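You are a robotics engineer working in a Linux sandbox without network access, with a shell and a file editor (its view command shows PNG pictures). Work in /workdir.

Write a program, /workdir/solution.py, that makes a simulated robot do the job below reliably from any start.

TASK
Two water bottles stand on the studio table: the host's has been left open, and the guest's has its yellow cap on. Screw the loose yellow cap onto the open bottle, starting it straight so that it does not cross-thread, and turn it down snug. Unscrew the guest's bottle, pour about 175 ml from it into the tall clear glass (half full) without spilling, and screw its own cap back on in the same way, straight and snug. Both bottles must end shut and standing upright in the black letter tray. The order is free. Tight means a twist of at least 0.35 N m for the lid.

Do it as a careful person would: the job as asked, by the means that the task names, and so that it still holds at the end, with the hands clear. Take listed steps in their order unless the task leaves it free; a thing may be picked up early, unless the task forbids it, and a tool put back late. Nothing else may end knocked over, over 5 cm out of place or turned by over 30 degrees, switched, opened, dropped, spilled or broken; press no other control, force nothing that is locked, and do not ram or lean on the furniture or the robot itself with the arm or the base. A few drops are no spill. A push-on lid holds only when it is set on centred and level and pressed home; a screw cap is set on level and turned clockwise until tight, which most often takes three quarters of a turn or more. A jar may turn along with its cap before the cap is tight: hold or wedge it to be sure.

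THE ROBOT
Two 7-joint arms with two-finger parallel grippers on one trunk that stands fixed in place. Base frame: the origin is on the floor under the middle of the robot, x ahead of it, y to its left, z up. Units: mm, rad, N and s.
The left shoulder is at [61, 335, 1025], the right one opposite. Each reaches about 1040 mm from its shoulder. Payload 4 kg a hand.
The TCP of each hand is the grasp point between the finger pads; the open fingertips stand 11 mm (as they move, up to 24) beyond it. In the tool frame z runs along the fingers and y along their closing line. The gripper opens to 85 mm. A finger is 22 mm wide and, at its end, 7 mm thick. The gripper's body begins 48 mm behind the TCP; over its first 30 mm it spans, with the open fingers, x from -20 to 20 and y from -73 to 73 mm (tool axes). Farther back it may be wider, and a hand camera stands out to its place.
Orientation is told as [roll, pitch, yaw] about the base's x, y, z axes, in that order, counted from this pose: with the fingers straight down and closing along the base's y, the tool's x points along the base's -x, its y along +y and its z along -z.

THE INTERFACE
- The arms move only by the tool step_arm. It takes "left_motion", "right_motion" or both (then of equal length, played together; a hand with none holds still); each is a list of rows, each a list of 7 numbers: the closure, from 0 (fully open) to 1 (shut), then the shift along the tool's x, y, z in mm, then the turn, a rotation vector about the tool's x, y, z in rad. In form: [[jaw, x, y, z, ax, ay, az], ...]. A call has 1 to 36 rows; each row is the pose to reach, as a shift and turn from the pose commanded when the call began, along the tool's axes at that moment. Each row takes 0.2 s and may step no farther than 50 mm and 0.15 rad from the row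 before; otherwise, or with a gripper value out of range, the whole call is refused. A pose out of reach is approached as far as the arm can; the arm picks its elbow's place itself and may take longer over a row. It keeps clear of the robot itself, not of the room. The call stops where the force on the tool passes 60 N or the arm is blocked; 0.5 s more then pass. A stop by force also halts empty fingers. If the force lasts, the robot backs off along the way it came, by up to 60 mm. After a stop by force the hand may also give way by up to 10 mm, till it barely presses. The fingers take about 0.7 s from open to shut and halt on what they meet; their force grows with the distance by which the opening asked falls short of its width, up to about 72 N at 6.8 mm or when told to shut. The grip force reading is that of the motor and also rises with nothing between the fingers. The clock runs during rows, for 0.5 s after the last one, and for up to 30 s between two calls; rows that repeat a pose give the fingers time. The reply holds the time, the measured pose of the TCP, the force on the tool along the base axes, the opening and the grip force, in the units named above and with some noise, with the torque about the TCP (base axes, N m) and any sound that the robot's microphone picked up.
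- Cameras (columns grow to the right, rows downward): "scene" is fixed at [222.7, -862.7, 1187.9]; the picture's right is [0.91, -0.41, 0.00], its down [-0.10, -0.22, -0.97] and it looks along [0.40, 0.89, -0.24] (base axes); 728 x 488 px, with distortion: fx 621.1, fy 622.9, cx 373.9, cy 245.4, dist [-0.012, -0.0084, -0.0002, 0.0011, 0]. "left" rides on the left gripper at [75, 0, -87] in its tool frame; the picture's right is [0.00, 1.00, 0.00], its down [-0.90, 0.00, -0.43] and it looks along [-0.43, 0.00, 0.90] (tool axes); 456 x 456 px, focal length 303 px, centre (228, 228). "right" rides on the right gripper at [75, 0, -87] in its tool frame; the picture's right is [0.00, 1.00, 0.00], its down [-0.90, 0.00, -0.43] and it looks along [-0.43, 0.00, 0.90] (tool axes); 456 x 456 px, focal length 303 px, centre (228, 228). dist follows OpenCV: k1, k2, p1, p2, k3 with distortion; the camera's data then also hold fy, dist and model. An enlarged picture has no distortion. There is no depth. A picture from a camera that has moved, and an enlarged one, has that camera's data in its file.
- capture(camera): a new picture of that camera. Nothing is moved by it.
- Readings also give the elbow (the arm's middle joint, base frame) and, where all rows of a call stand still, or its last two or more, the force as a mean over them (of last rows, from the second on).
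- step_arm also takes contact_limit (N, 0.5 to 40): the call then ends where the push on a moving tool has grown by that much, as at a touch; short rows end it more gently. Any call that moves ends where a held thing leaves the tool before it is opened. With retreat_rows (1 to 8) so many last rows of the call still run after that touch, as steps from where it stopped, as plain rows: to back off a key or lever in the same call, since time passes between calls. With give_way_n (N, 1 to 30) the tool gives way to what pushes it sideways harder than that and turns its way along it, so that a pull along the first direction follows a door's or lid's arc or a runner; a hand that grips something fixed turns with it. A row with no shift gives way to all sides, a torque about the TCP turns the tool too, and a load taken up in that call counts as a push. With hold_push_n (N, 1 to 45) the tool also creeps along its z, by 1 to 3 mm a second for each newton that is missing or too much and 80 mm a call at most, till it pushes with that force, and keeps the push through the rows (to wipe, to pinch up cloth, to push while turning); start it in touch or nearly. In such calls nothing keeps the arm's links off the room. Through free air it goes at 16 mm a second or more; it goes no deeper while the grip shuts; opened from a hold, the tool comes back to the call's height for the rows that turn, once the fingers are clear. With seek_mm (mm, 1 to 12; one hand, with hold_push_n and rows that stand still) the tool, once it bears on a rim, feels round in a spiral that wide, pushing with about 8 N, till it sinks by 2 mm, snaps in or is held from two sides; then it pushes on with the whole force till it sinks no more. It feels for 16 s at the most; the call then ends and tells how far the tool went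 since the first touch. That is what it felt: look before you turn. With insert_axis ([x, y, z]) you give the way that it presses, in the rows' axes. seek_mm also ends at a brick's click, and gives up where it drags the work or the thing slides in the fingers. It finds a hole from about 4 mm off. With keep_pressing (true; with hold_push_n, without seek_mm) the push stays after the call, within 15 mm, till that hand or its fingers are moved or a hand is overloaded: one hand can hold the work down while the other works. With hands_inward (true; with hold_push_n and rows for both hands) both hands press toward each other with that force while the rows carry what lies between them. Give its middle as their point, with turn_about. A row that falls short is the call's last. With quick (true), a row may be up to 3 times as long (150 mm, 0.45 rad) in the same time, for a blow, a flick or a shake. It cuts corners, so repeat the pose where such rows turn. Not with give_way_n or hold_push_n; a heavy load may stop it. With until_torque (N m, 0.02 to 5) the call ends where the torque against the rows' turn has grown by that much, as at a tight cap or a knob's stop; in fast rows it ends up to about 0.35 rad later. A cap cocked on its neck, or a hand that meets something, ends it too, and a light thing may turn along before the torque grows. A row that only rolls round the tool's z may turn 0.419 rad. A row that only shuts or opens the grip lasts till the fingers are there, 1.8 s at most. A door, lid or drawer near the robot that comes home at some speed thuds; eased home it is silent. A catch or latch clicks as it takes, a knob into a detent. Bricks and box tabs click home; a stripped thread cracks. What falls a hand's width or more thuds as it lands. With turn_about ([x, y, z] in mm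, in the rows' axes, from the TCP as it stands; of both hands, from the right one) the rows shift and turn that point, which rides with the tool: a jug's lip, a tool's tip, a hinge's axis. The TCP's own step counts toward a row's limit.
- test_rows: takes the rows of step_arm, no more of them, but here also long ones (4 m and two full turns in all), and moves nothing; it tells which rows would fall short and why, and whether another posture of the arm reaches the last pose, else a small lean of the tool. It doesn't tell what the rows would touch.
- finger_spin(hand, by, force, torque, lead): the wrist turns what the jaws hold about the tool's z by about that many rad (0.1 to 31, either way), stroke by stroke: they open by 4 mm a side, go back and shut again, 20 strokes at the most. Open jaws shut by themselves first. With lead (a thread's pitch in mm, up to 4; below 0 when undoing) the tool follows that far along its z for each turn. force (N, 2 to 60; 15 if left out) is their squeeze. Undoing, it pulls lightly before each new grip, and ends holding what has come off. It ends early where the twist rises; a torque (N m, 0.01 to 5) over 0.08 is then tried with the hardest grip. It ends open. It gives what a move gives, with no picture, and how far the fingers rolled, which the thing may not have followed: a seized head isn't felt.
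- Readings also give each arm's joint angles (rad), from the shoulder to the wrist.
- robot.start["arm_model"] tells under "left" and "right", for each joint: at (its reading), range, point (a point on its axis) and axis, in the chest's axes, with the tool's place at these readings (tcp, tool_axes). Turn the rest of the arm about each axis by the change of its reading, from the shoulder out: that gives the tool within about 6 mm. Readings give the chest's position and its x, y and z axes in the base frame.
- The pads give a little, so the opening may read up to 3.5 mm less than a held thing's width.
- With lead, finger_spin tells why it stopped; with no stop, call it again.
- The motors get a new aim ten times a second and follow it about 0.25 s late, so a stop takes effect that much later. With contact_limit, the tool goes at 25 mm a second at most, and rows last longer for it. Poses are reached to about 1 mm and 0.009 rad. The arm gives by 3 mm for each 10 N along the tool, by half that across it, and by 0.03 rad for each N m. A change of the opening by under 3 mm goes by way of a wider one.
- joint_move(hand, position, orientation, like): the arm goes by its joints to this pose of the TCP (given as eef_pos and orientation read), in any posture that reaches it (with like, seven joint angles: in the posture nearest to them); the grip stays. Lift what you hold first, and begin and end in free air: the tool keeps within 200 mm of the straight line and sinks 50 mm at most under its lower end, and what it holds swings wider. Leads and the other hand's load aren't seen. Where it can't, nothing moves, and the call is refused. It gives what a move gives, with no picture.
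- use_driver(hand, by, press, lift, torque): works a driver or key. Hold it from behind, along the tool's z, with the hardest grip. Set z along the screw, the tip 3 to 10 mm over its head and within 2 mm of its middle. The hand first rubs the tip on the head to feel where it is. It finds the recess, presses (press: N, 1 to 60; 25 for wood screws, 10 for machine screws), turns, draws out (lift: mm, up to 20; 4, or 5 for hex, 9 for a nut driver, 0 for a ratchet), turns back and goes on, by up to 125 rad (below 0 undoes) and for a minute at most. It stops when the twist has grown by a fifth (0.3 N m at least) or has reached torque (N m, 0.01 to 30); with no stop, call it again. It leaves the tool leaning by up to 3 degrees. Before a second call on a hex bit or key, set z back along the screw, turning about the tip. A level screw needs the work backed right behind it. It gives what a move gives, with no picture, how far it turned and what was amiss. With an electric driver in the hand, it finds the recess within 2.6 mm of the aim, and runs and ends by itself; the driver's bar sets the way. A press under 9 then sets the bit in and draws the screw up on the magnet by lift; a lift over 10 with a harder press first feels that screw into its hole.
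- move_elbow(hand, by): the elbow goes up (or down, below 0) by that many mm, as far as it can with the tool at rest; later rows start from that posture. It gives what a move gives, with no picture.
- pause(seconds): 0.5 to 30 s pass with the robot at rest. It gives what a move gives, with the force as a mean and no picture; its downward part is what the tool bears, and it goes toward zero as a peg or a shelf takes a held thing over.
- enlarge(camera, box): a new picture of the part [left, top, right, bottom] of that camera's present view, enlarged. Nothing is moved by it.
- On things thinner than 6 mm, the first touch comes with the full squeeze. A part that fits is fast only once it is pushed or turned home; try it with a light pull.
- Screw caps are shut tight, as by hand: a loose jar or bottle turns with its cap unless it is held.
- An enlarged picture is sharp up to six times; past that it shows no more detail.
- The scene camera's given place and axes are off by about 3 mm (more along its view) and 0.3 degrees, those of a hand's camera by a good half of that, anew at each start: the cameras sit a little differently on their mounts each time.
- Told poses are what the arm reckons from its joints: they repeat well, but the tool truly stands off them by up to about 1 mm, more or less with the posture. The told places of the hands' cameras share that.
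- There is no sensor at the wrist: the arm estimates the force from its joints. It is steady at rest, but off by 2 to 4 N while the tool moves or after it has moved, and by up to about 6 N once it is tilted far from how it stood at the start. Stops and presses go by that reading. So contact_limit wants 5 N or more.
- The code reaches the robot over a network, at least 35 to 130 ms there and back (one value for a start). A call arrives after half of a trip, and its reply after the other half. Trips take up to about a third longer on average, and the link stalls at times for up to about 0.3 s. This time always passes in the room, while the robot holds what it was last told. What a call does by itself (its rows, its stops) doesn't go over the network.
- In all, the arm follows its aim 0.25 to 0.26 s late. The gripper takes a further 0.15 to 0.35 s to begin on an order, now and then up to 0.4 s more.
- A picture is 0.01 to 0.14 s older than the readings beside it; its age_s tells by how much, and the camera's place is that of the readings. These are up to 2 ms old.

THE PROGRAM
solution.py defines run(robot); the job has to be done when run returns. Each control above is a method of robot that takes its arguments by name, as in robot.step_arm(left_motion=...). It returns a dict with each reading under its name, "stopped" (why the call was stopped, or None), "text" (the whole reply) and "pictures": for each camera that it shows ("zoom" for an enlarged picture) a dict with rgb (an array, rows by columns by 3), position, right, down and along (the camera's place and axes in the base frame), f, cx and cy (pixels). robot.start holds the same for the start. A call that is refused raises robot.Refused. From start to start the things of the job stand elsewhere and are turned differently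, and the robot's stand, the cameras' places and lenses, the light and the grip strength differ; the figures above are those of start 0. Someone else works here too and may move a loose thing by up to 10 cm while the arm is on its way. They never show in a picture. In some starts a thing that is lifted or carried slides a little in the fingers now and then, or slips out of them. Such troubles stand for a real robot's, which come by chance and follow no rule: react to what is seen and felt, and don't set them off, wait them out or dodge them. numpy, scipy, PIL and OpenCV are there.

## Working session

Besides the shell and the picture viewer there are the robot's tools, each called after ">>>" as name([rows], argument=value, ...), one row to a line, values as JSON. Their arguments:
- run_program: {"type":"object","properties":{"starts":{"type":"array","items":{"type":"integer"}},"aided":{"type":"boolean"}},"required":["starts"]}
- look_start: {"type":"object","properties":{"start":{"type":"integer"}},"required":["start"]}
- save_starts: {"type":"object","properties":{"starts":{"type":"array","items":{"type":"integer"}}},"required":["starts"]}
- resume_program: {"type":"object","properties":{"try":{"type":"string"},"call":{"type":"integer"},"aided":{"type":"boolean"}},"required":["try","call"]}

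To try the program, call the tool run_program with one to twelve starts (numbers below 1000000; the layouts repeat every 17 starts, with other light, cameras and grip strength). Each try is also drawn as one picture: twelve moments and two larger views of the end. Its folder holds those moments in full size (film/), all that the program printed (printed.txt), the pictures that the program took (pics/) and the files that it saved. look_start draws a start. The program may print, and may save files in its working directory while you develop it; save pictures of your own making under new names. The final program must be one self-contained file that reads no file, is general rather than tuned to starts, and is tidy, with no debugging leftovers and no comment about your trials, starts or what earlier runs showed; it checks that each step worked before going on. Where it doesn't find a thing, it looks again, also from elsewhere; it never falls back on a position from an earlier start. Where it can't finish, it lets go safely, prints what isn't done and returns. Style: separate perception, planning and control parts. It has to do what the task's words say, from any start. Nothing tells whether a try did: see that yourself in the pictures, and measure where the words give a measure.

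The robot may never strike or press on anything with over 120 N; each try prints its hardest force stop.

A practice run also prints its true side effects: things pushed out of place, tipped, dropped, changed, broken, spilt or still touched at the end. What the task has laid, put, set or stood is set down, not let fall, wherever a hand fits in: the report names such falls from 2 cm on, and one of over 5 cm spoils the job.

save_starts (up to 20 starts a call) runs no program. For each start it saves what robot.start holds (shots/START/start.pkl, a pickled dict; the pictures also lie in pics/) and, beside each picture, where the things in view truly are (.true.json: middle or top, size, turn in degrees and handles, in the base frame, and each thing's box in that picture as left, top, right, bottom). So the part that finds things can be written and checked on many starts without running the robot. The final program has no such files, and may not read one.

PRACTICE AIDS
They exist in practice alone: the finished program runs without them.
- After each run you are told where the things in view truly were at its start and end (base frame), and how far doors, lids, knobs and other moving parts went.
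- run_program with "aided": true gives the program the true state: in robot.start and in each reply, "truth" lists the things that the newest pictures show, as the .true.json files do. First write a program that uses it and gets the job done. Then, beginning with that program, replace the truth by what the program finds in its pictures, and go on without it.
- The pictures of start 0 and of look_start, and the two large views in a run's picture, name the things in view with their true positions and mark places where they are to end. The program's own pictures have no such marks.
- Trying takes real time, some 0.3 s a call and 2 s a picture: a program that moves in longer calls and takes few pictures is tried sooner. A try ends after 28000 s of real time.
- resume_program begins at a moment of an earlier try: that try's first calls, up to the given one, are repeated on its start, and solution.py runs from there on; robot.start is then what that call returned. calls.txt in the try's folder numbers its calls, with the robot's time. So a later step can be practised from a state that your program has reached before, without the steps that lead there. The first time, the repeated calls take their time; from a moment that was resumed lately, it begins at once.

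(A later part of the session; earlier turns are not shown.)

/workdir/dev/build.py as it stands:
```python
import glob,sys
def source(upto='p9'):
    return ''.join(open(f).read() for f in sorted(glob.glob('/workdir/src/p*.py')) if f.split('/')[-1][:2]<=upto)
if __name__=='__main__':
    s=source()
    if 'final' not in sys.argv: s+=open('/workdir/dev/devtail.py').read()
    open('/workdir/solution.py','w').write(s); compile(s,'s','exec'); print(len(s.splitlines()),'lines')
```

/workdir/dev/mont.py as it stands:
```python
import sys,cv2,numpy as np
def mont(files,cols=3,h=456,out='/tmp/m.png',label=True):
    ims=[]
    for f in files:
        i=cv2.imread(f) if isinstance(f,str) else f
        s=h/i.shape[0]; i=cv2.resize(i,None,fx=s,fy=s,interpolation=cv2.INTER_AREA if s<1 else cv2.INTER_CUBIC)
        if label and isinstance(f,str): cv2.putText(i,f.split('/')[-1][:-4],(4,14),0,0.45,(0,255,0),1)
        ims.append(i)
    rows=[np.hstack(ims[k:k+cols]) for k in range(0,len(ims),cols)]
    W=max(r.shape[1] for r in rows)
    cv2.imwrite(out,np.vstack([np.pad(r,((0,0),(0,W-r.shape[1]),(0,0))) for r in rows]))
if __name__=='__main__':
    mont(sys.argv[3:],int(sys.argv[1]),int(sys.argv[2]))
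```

>>> run_program(starts=[3,8,7,5,201,202,203,204,205,206,207,208], aided=true)

```text
start 3: the program ran to its end; ended at 187 s after 104 calls; force stops 0; side effects: none; picture: runs/016_start3/film.png
truly, at the start (base frame, mm): water bottle middle [584.0, -368.0, 856.0], turned 15.0 degrees; letter tray middle [570.0, -50.0, 782.0], turned 0.0 degrees; water bottle middle [657.0, 201.0, 856.0], turned 175.0 degrees; tall glass middle [452.0, 237.0, 825.0], turned -3.0 degrees; lid middle [657.0, 201.0, 960.0], turned 175.0 degrees; lid middle [500.0, -320.0, 756.0], turned -90.0 degrees; guest boom swivel middle [754.0, 121.0, 847.0], turned to -0.0 degrees (shut 0.0, open 40.0)
truly, at the end (base frame, mm): water bottle middle [584.0, -368.0, 856.0], turned 15.0 degrees; letter tray middle [570.0, -50.0, 782.0], turned 0.0 degrees; water bottle middle [657.0, 201.0, 856.0], turned 175.0 degrees; tall glass middle [452.0, 237.0, 825.0], turned -3.0 degrees; lid middle [501.0, -320.0, 756.0], turned -80.0 degrees; host boom swivel middle [764.0, -237.0, 847.0], turned to -0.0 degrees (shut 0.0, open 40.0); index card middle [780.0, -50.0, 750.0], its own corners [[739.0, 11.0, 750.0], [745.0, -116.0, 750.0], [821.0, -112.0, 750.0], [815.0, 15.0, 750.0]], 100% lying open
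truly, parts that move: guest boom swivel turns from 0 (shut) to 40 (open) degrees: -0 at the start, -0 to -0 on the way, -0 at the end; host boom swivel turns from 0 (shut) to 40 (open) degrees: -0 at the start, -0 to -0 on the way, -0 at the end; guest fader slides from 0 (shut) to 60 (open) mm: 60 at the start, 60 to 60 on the way, 60 at the end; guest mute button slides from 0 (shut) to 2 (open) mm: -0 at the start, -0 to -0 on the way, -0 at the end; host fader slides from 0 (shut) to 60 (open) mm: 60 at the start, 60 to 60 on the way, 60 at the end; host mute button slides from 0 (shut) to 2 (open) mm: -0 at the start, -0 to -0 on the way, -0 at the end
3 the cap slipped out of the right hand [-1.3 -0.7 40.8] (array([-1.,  0.,  6.]), 0)

start 8: the program ran to its end; ended at 114 s after 64 calls; force stops 0; side effects: water/cap on the floor; picture: runs/016_start8/film.png
truly, at the start (base frame, mm): water bottle middle [571.0, -360.0, 856.0], turned -159.0 degrees; letter tray middle [520.0, -50.0, 782.0], turned 0.0 degrees; water bottle middle [611.0, 234.0, 856.0], turned 161.0 degrees; tall glass middle [593.0, 439.0, 825.0], turned 179.0 degrees; lid middle [611.0, 234.0, 960.0], turned 161.0 degrees; guest boom swivel middle [704.0, 121.0, 847.0], turned to -0.0 degrees (shut 0.0, open 40.0)
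truly, at the end (base frame, mm): water bottle middle [571.0, -360.0, 856.0], turned -159.0 degrees; letter tray middle [520.0, -50.0, 782.0], turned 0.0 degrees; water bottle middle [611.0, 234.0, 856.0], turned 161.0 degrees; tall glass middle [593.0, 439.0, 825.0], turned 179.0 degrees; host boom swivel middle [714.0, -237.0, 847.0], turned to -0.0 degrees (shut 0.0, open 40.0); binder clip middle [710.0, -340.0, 758.0], turned -70.0 degrees
truly, parts that move: guest boom swivel turns from 0 (shut) to 40 (open) degrees: -0 at the start, -0 to -0 on the way, -0 at the end; host boom swivel turns from 0 (shut) to 40 (open) degrees: -0 at the start, -0 to -0 on the way, -0 at the end; guest fader slides from 0 (shut) to 60 (open) mm: 60 at the start, 60 to 60 on the way, 60 at the end; guest mute button slides from 0 (shut) to 2 (open) mm: -0 at the start, -0 to -0 on the way, -0 at the end; guest gain knob turns from 0 (shut) to 270 (open) degrees: 135 at the start, 135 to 135 on the way, 135 at the end; host fader slides from 0 (shut) to 60 (open) mm: 60 at the start, 60 to 60 on the way, 60 at the end; host mute button slides from 0 (shut) to 2 (open) mm: -0 at the start, -0 to -0 on the way, -0 at the end; host gain knob turns from 0 (shut) to 270 (open) degrees: 135 at the start, 135 to 135 on the way, 135 at the end
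3 the cap slipped out of the right hand [ -0.3   7.7 349.5] None

start 7: the program ran to its end; ended at 73 s after 40 calls; force stops 0; side effects: none; picture: runs/016_start7/film.png
truly, at the start (base frame, mm): water bottle middle [639.0, -307.0, 856.0], turned -177.0 degrees; letter tray middle [540.0, 50.0, 782.0], turned -5.0 degrees; water bottle middle [660.0, 288.0, 856.0], turned 96.0 degrees; tall glass middle [507.0, 399.0, 825.0], turned -76.0 degrees; lid middle [500.0, -270.0, 756.0], turned -90.0 degrees; lid middle [660.0, 288.0, 960.0], turned 96.0 degrees; host boom swivel middle [764.0, -187.0, 847.0], turned to -0.0 degrees (shut 0.0, open 40.0)
truly, at the end (base frame, mm): water bottle middle [639.0, -307.0, 856.0], turned -177.0 degrees; letter tray middle [540.0, 50.0, 782.0], turned -5.0 degrees; water bottle middle [660.0, 288.0, 856.0], turned 96.0 degrees; tall glass middle [507.0, 399.0, 825.0], turned -76.0 degrees; lid middle [480.0, -173.0, 756.0], turned 124.0 degrees; host boom swivel middle [764.0, -187.0, 847.0], turned to -0.0 degrees (shut 0.0, open 40.0)
truly, parts that move: host boom swivel turns from 0 (shut) to 40 (open) degrees: -0 at the start, -0 to -0 on the way, -0 at the end; guest fader slides from 0 (shut) to 60 (open) mm: 60 at the start, 60 to 60 on the way, 60 at the end; guest mute button slides from 0 (shut) to 2 (open) mm: -0 at the start, -0 to -0 on the way, -0 at the end; guest gain knob turns from 0 (shut) to 270 (open) degrees: 135 at the start, 135 to 135 on the way, 135 at the end; host fader slides from 0 (shut) to 60 (open) mm: 60 at the start, 60 to 60 on the way, 60 at the end; host mute button slides from 0 (shut) to 2 (open) mm: -0 at the start, -0 to -0 on the way, -0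 at the end
1 the cap slipped out of the right hand [  0.5   0.  261.2] (array([-20.,  97.,   6.]), 180)

start 5: the program ran to its end; ended at 193 s after 107 calls; force stops 0; side effects: none; picture: runs/016_start5/film.png
truly, at the start (base frame, mm): water bottle middle [499.0, -348.0, 856.0], turned 90.0 degrees; letter tray middle [470.0, -50.0, 782.0], turned 0.0 degrees; water bottle middle [431.0, 191.0, 856.0], turned -111.0 degrees; tall glass middle [491.0, 319.0, 825.0], turned -110.0 degrees; lid middle [431.0, 191.0, 960.0], turned -111.0 degrees; guest boom swivel middle [654.0, 121.0, 847.0], turned to -0.0 degrees (shut 0.0, open 40.0); sticky notes middle [680.0, 235.0, 755.0], turned -84.0 degrees
truly, at the end (base frame, mm): water bottle middle [499.0, -348.0, 856.0], turned 90.0 degrees; letter tray middle [470.0, -50.0, 782.0], turned 0.0 degrees; water bottle middle [431.0, 191.0, 856.0], turned -111.0 degrees; tall glass middle [491.0, 319.0, 825.0], turned -110.0 degrees; lid middle [400.0, -321.0, 756.0], turned -84.0 degrees; binder clip middle [660.0, -340.0, 758.0], turned -70.0 degrees; host boom swivel middle [664.0, -237.0, 847.0], turned to -0.0 degrees (shut 0.0, open 40.0); memory card middle [646.0, -502.0, 751.0], turned -98.0 degrees; memory card middle [641.0, -547.0, 751.0], turned -78.0 degrees; pen middle [730.0, -410.0, 755.0], turned -86.0 degrees; index card middle [680.0, -50.0, 750.0], its own corners [[639.0, 11.0, 750.0], [645.0, -115.0, 750.0], [721.0, -111.0, 750.0], [715.0, 15.0, 750.0]], 100% lying open; recording console cord middle [654.0, -634.0, 758.0]; recording console plug middle [733.0, -596.0, 755.0], turned -90.0 degrees; lid middle [431.0, 191.0, 960.0], turned -111.0 degrees
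truly, parts that move: guest boom swivel turns from 0 (shut) to 40 (open) degrees: -0 at the start, -0 to -0 on the way, -0 at the end; host boom swivel turns from 0 (shut) to 40 (open) degrees: -0 at the start, -0 to -0 on the way, -0 at the end; guest fader slides from 0 (shut) to 60 (open) mm: 60 at the start, 60 to 60 on the way, 60 at the end; guest mute button slides from 0 (shut) to 2 (open) mm: -0 at the start, -0 to -0 on the way, -0 at the end; guest gain knob turns from 0 (shut) to 270 (open) degrees: 135 at the start, 135 to 135 on the way, 135 at the end; host fader slides from 0 (shut) to 60 (open) mm: 60 at the start, 60 to 60 on the way, 60 at the end

start 201: the program ran to its end; ended at 188 s after 105 calls; force stops 0; side effects: none; picture: runs/016_start201/film.png
truly, at the start (base frame, mm): water bottle middle [597.0, -369.0, 856.0], turned -9.0 degrees; letter tray middle [498.0, -112.0, 782.0], turned 13.0 degrees; water bottle middle [506.0, 152.0, 856.0], turned -91.0 degrees; tall glass middle [459.0, 442.0, 825.0], turned 129.0 degrees; lid middle [506.0, 152.0, 960.0], turned -91.0 degrees; lid middle [450.0, -370.0, 756.0], turned -90.0 degrees
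truly, at the end (base frame, mm): water bottle middle [597.0, -369.0, 856.0], turned -9.0 degrees; letter tray middle [498.0, -112.0, 782.0], turned 13.0 degrees; water bottle middle [506.0, 152.0, 856.0], turned -91.0 degrees; tall glass middle [459.0, 442.0, 825.0], turned 129.0 degrees; lid middle [451.0, -369.0, 756.0], turned -71.0 degrees; binder clip middle [710.0, -390.0, 758.0], turned -70.0 degrees; host boom swivel middle [714.0, -287.0, 847.0], turned to -0.0 degrees (shut 0.0, open 40.0); pen middle [780.0, -460.0, 755.0], turned -86.0 degrees; guest fader middle [540.0, -735.0, 788.0], slid to 60.0 (shut 0.0, open 60.0); index card middle [730.0, -100.0, 750.0], its own corners [[689.0, -39.0, 750.0], [695.0, -166.0, 750.0], [771.0, -162.0, 750.0], [765.0, -35.0, 750.0]], 100% lying open; recording console cord middle [704.0, -684.0, 758.0]; host fader middle [540.0, -785.0, 788.0], slid to 60.0 (shut 0.0, open 60.0); recording console plug middle [783.0, -646.0, 755.0], turned -90.0 degrees
truly, parts that move: host boom swivel turns from 0 (shut) to 40 (open) degrees: -0 at the start, -0 to -0 on the way, -0 at the end; guest fader slides from 0 (shut) to 60 (open) mm: 60 at the start, 60 to 60 on the way, 60 at the end; guest mute button slides from 0 (shut) to 2 (open) mm: -0 at the start, -0 to -0 on the way, -0 at the end; guest gain knob turns from 0 (shut) to 270 (open) degrees: 135 at the start, 135 to 135 on the way, 135 at the end; host fader slides from 0 (shut) to 60 (open) mm: 60 at the start, 60 to 60 on the way, 60 at the end; host gain knob turns from 0 (shut) to 270 (open) degrees: 135 at the start, 135 to 135 on the way, 135 at the end
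0 the cap slipped out of the right hand [ 0.1  0.8 41. ] (array([4., 6., 6.]), 0)
1 the cap slipped out of the right hand [ -0.1   0.1 220.4] (array([4., 0., 6.]), 0)

start 202: the program ran to its end; ended at 195 s after 107 calls; force stops 0; side effects: none; picture: runs/016_start202/film.png
truly, at the start (base frame, mm): water bottle middle [637.0, -324.0, 856.0], turned -5.0 degrees; letter tray middle [570.0, -50.0, 782.0], turned 0.0 degrees; water bottle middle [562.0, 214.0, 856.0], turned -103.0 degrees; tall glass middle [573.0, 421.0, 825.0], turned -126.0 degrees; lid middle [562.0, 214.0, 960.0], turned -103.0 degrees
truly, at the end (base frame, mm): water bottle middle [637.0, -324.0, 856.0], turned -5.0 degrees; letter tray middle [570.0, -50.0, 782.0], turned 0.0 degrees; water bottle middle [562.0, 214.0, 856.0], turned -103.0 degrees; tall glass middle [573.0, 421.0, 825.0], turned -126.0 degrees; lid middle [502.0, -320.0, 756.0], turned -89.0 degrees; binder clip middle [760.0, -340.0, 758.0], turned -70.0 degrees; host boom swivel middle [764.0, -237.0, 847.0], turned to -0.0 degrees (shut 0.0, open 40.0); pen middle [830.0, -410.0, 755.0], turned -86.0 degrees; index card middle [780.0, -50.0, 750.0], its own corners [[739.0, 11.0, 750.0], [745.0, -116.0, 750.0], [821.0, -112.0, 750.0], [815.0, 15.0, 750.0]], 100% lying open; recording console cord middle [754.0, -634.0, 758.0]; host fader middle [590.0, -735.0, 788.0], slid to 60.0 (shut 0.0, open 60.0); recording console plug middle [833.0, -596.0, 755.0], turned -90.0 degrees
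truly, parts that move: host boom swivel turns from 0 (shut) to 40 (open) degrees: -0 at the start, -0 to -0 on the way, -0 at the end; guest fader slides from 0 (shut) to 60 (open) mm: 60 at the start, 60 to 60 on the way, 60 at the end; guest mute button slides from 0 (shut) to 2 (open) mm: -0 at the start, -0 to -0 on the way, -0 at the end; guest gain knob turns from 0 (shut) to 270 (open) degrees: 135 at the start, 135 to 135 on the way, 135 at the end; host fader slides from 0 (shut) to 60 (open) mm: 60 at the start, 60 to 60 on the way, 60 at the end; host gain knob turns from 0 (shut) to 270 (open) degrees: 135 at the start, 135 to 135 on the way, 135 at the end

start 203: the program ran to its end; ended at 206 s after 107 calls; force stops 0; side effects: water is still touched; picture: runs/016_start203/film.png
truly, at the start (base frame, mm): water bottle middle [468.0, -305.0, 856.0], turned 91.0 degrees; letter tray middle [470.0, 0.0, 782.0], turned 0.0 degrees; water bottle middle [534.0, 218.0, 856.0], turned -2.0 degrees; tall glass middle [390.0, 465.0, 825.0], turned 97.0 degrees; lid middle [534.0, 218.0, 960.0], turned -2.0 degrees; host boom swivel middle [664.0, -187.0, 847.0], turned to -0.0 degrees (shut 0.0, open 40.0); lid middle [400.0, -270.0, 756.0], turned -90.0 degrees; guest boom swivel middle [654.0, 171.0, 847.0], turned to -0.0 degrees (shut 0.0, open 40.0); binder clip middle [660.0, -290.0, 758.0], turned -70.0 degrees
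truly, at the end (base frame, mm): water bottle middle [472.0, -308.0, 857.0], turned 91.0 degrees; letter tray middle [470.0, 0.0, 782.0], turned 0.0 degrees; water bottle middle [534.0, 218.0, 856.0], turned -2.0 degrees; tall glass middle [390.0, 465.0, 825.0], turned 97.0 degrees; lid middle [398.0, -270.0, 756.0], turned -84.0 degrees; binder clip middle [660.0, -290.0, 758.0], turned -70.0 degrees; host boom swivel middle [664.0, -187.0, 847.0], turned to -0.0 degrees (shut 0.0, open 40.0); guest fader middle [490.0, -635.0, 788.0], slid to 60.0 (shut 0.0, open 60.0); guest mute button middle [522.0, -635.0, 783.0], slid to -0.0 (shut 0.0, open 2.0); index card middle [680.0, 0.0, 750.0], its own corners [[639.0, 61.0, 750.0], [645.0, -66.0, 750.0], [721.0, -62.0, 750.0], [715.0, 65.0, 750.0]], 100% lying open; host fader middle [490.0, -685.0, 788.0], slid to 60.0 (shut 0.0, open 60.0); host mute button middle [522.0, -685.0, 783.0], slid to -0.0 (shut 0.0, open 2.0)
truly, parts that move: host boom swivel turns from 0 (shut) to 40 (open) degrees: -0 at the start, -0 to -0 on the way, -0 at the end; guest boom swivel turns from 0 (shut) to 40 (open) degrees: -0 at the start, -0 to -0 on the way, -0 at the end; guest fader slides from 0 (shut) to 60 (open) mm: 60 at the start, 60 to 60 on the way, 60 at the end; guest mute button slides from 0 (shut) to 2 (open) mm: -0 at the start, -0 to -0 on the way, -0 at the end; host fader slides from 0 (shut) to 60 (open) mm: 60 at the start, 60 to 60 on the way, 60 at the end; host mute button slides from 0 (shut) to 2 (open) mm: -0 at the start, -0 to -0 on the way, -0 at the end

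start 204: the program ran to its end; ended at 42 s after 22 calls; force stops 0; side effects: water/cap on the floor; picture: runs/016_start204/film.png
truly, at the start (base frame, mm): water bottle middle [648.0, -359.0, 856.0], turned 138.0 degrees; letter tray middle [570.0, -50.0, 782.0], turned 0.0 degrees; water bottle middle [537.0, 204.0, 856.0], turned -65.0 degrees; tall glass middle [626.0, 311.0, 825.0], turned 60.0 degrees; lid middle [537.0, 204.0, 960.0], turned -65.0 degrees
truly, at the end (base frame, mm): water bottle middle [648.0, -359.0, 856.0], turned 138.0 degrees; letter tray middle [570.0, -50.0, 782.0], turned 0.0 degrees; water bottle middle [537.0, 204.0, 856.0], turned -65.0 degrees; tall glass middle [626.0, 311.0, 825.0], turned 60.0 degrees; host boom swivel middle [764.0, -237.0, 847.0], turned to -0.0 degrees (shut 0.0, open 40.0); binder clip middle [760.0, -340.0, 758.0], turned -70.0 degrees
truly, parts that move: host boom swivel turns from 0 (shut) to 40 (open) degrees: -0 at the start, -0 to -0 on the way, -0 at the end
0 the cap slipped out of the right hand [  0.    3.2 349.8] None

start 205: the program ran to its end; ended at 176 s after 102 calls; force stops 0; side effects: none; picture: runs/016_start205/film.png
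truly, at the start (base frame, mm): water bottle middle [633.0, -353.0, 856.0], turned 132.0 degrees; letter tray middle [570.0, -50.0, 782.0], turned 0.0 degrees; water bottle middle [510.0, 241.0, 856.0], turned 0.0 degrees; tall glass middle [585.0, 425.0, 825.0], turned 38.0 degrees; lid middle [510.0, 241.0, 960.0], turned 0.0 degrees; guest boom swivel middle [754.0, 121.0, 847.0], turned to -0.0 degrees (shut 0.0, open 40.0)
truly, at the end (base frame, mm): water bottle middle [633.0, -353.0, 856.0], turned 132.0 degrees; letter tray middle [570.0, -50.0, 782.0], turned 0.0 degrees; water bottle middle [510.0, 241.0, 856.0], turned 0.0 degrees; tall glass middle [585.0, 425.0, 825.0], turned 38.0 degrees; lid middle [499.0, -322.0, 756.0], turned -68.0 degrees; host boom swivel middle [764.0, -237.0, 847.0], turned to -0.0 degrees (shut 0.0, open 40.0); binder clip middle [760.0, -340.0, 758.0], turned -70.0 degrees; lid middle [510.0, 241.0, 960.0], turned 0.0 degrees
truly, parts that move: guest boom swivel turns from 0 (shut) to 40 (open) degrees: -0 at the start, -0 to -0 on the way, -0 at the end; host boom swivel turns from 0 (shut) to 40 (open) degrees: -0 at the start, -0 to -0 on the way, -0 at the end; guest fader slides from 0 (shut) to 60 (open) mm: 60 at the start, 60 to 60 on the way, 60 at the end; guest mute button slides from 0 (shut) to 2 (open) mm: -0 at the start, -0 to -0 on the way, -0 at the end; host fader slides from 0 (shut) to 60 (open) mm: 60 at the start, 60 to 60 on the way, 60 at the end
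5 the cap slipped out of the right hand [ -0.5  -0.8 349.8] (array([-1., -1.,  6.]), 0)
6 the cap slipped out of the right hand [-0.5 -0.9 41.7] (array([-1., -2.,  6.]), 0)

start 206: the program ran to its end; ended at 196 s after 107 calls; force stops 0; side effects: none; picture: runs/016_start206/film.png
truly, at the start (base frame, mm): water bottle middle [580.0, -311.0, 856.0], turned 90.0 degrees; letter tray middle [520.0, 0.0, 782.0], turned 0.0 degrees; water bottle middle [630.0, 230.0, 856.0], turned -129.0 degrees; tall glass middle [626.0, 401.0, 825.0], turned 6.0 degrees; lid middle [630.0, 230.0, 960.0], turned -129.0 degrees; guest boom swivel middle [704.0, 171.0, 847.0], turned to -0.0 degrees (shut 0.0, open 40.0)
truly, at the end (base frame, mm): water bottle middle [580.0, -311.0, 856.0], turned 90.0 degrees; letter tray middle [520.0, 0.0, 782.0], turned 0.0 degrees; water bottle middle [630.0, 230.0, 856.0], turned -129.0 degrees; tall glass middle [626.0, 401.0, 825.0], turned 6.0 degrees; lid middle [450.0, -271.0, 756.0], turned -89.0 degrees; binder clip middle [710.0, -290.0, 758.0], turned -70.0 degrees; host boom swivel middle [714.0, -187.0, 847.0], turned to -0.0 degrees (shut 0.0, open 40.0); memory card middle [696.0, -452.0, 751.0], turned -98.0 degrees; memory card middle [691.0, -497.0, 751.0], turned -78.0 degrees; guest mute button middle [572.0, -635.0, 783.0], slid to -0.0 (shut 0.0, open 2.0); index card middle [730.0, 0.0, 750.0], its own corners [[689.0, 61.0, 750.0], [695.0, -66.0, 750.0], [771.0, -62.0, 750.0], [765.0, 65.0, 750.0]], 100% lying open; guest gain knob middle [613.0, -635.0, 789.0], turned to 135.0 degrees (shut 0.0, open 270.0); recording console cord middle [704.0, -584.0, 758.0]; recording console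 plug middle [783.0, -546.0, 755.0], turned -90.0 degrees; host gain knob middle [613.0, -685.0, 789.0], turned to 135.0 degrees (shut 0.0, open 270.0)
truly, parts that move: guest boom swivel turns from 0 (shut) to 40 (open) degrees: -0 at the start, -0 to -0 on the way, -0 at the end; host boom swivel turns from 0 (shut) to 40 (open) degrees: -0 at the start, -0 to -0 on the way, -0 at the end; guest fader slides from 0 (shut) to 60 (open) mm: 60 at the start, 60 to 60 on the way, 60 at the end; guest mute button slides from 0 (shut) to 2 (open) mm: -0 at the start, -0 to -0 on the way, -0 at the end; guest gain knob turns from 0 (shut) to 270 (open) degrees: 135 at the start, 135 to 135 on the way, 135 at the end; host fader slides from 0 (shut) to 60 (open) mm: 60 at the start, 60 to 60 on the way, 60 at the end; host mute button slides from 0 (shut) to 2 (open) mm: -0 at the start, -0 to -0 on the way, -0 at the end; host gain knob turns from 0 (shut) to 270 (open) degrees: 135 at the start, 135 to 135 on the way, 135 at the end

start 207: the program ran to its end; ended at 199 s after 107 calls; force stops 0; side effects: none; picture: runs/016_start207/film.png
truly, at the start (base frame, mm): water bottle middle [584.0, -368.0, 856.0], turned 15.0 degrees; letter tray middle [570.0, -50.0, 782.0], turned 0.0 degrees; water bottle middle [657.0, 201.0, 856.0], turned 175.0 degrees; tall glass middle [452.0, 237.0, 825.0], turned -3.0 degrees; lid middle [657.0, 201.0, 960.0], turned 175.0 degrees; guest boom swivel middle [754.0, 121.0, 847.0], turned to -0.0 degrees (shut 0.0, open 40.0)
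truly, at the end (base frame, mm): water bottle middle [584.0, -368.0, 856.0], turned 15.0 degrees; letter tray middle [570.0, -50.0, 782.0], turned 0.0 degrees; water bottle middle [657.0, 201.0, 856.0], turned 175.0 degrees; tall glass middle [452.0, 237.0, 825.0], turned -3.0 degrees; lid middle [501.0, -320.0, 756.0], turned -81.0 degrees; binder clip middle [760.0, -340.0, 758.0], turned -70.0 degrees; host boom swivel middle [764.0, -237.0, 847.0], turned to -0.0 degrees (shut 0.0, open 40.0); pen middle [830.0, -410.0, 755.0], turned -86.0 degrees; guest fader middle [590.0, -685.0, 788.0], slid to 60.0 (shut 0.0, open 60.0); guest mute button middle [622.0, -685.0, 783.0], slid to -0.0 (shut 0.0, open 2.0); index card middle [780.0, -50.0, 750.0], its own corners [[739.0, 11.0, 750.0], [745.0, -116.0, 750.0], [821.0, -112.0, 750.0], [815.0, 15.0, 750.0]], 100% lying open; guest gain knob middle [663.0, -685.0, 789.0], turned to 135.0 degrees (shut 0.0, open 270.0); recording console cord middle [754.0, -634.0, 758.0]; host fader middle [590.0, -735.0, 788.0], slid to 60.0 (shut 0.0, open 60.0); host mute button middle [622.0, -735.0, 783.0], slid to -0.0 (shut 0.0, open 2.0); recording console plug middle [833.0, -596.0, 755.0], turned -90.0 degrees
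truly, parts that move: guest boom swivel turns from 0 (shut) to 40 (open) degrees: -0 at the start, -0 to -0 on the way, -0 at the end; host boom swivel turns from 0 (shut) to 40 (open) degrees: -0 at the start, -0 to -0 on the way, -0 at the end; guest fader slides from 0 (shut) to 60 (open) mm: 60 at the start, 60 to 60 on the way, 60 at the end; guest mute button slides from 0 (shut) to 2 (open) mm: -0 at the start, -0 to -0 on the way, -0 at the end; guest gain knob turns from 0 (shut) to 270 (open) degrees: 135 at the start, 135 to 135 on the way, 135 at the end; host fader slides from 0 (shut) to 60 (open) mm: 60 at the start, 60 to 60 on the way, 60 at the end; host mute button slides from 0 (shut) to 2 (open) mm: -0 at the start, -0 to -0 on the way, -0 at the end

start 208: the program ran to its end; ended at 192 s after 107 calls; force stops 0; side effects: none; picture: runs/016_start208/film.png
truly, at the start (base frame, mm): water bottle middle [603.0, -262.0, 856.0], turned 63.0 degrees; letter tray middle [570.0, 0.0, 782.0], turned 0.0 degrees; water bottle middle [536.0, 241.0, 856.0], turned 132.0 degrees; tall glass middle [678.0, 453.0, 825.0], turned 158.0 degrees; lid middle [536.0, 241.0, 960.0], turned 132.0 degrees; lid middle [500.0, -270.0, 756.0], turned -90.0 degrees; host boom swivel middle [764.0, -187.0, 847.0], turned to -0.0 degrees (shut 0.0, open 40.0)
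truly, at the end (base frame, mm): water bottle middle [603.0, -262.0, 856.0], turned 63.0 degrees; letter tray middle [570.0, 0.0, 782.0], turned 0.0 degrees; water bottle middle [536.0, 241.0, 856.0], turned 132.0 degrees; tall glass middle [678.0, 453.0, 825.0], turned 158.0 degrees; lid middle [501.0, -270.0, 756.0], turned -91.0 degrees; binder clip middle [760.0, -290.0, 758.0], turned -70.0 degrees; host boom swivel middle [764.0, -187.0, 847.0], turned to -0.0 degrees (shut 0.0, open 40.0); pen middle [830.0, -360.0, 755.0], turned -86.0 degrees; index card middle [780.0, 0.0, 750.0], its own corners [[739.0, 61.0, 750.0], [745.0, -65.0, 750.0], [821.0, -61.0, 750.0], [815.0, 65.0, 750.0]], 100% lying open; lid middle [536.0, 241.0, 960.0], turned 132.0 degrees
truly, parts that move: host boom swivel turns from 0 (shut) to 40 (open) degrees: -0 at the start, -0 to -0 on the way, -0 at the end
```

```bash
cd /workdir/dev && python3 build.py && ls ../runs/016_start7/pics | tail -6 && python3 - <<'EOF'
import glob,sys
sys.path.insert(0,'/workdir/dev')
from mont import mont
fs=sorted(glob.glob('/workdir/runs/016_start7/pics/*.png'))
f=[x for x in fs if 'zoom' in x][-1:]+[x for x in fs if 'right' in x][-1:]+[x for x in sorted(glob.glob('/workdir/runs/016_start8/pics/*scene.png'))][-1:]
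mont(f,3,400)
EOF
```

```text
1699 lines
046_right.json
046_right.png
047_scene.json
047_scene.png
050_zoom.json
050_zoom.png
```

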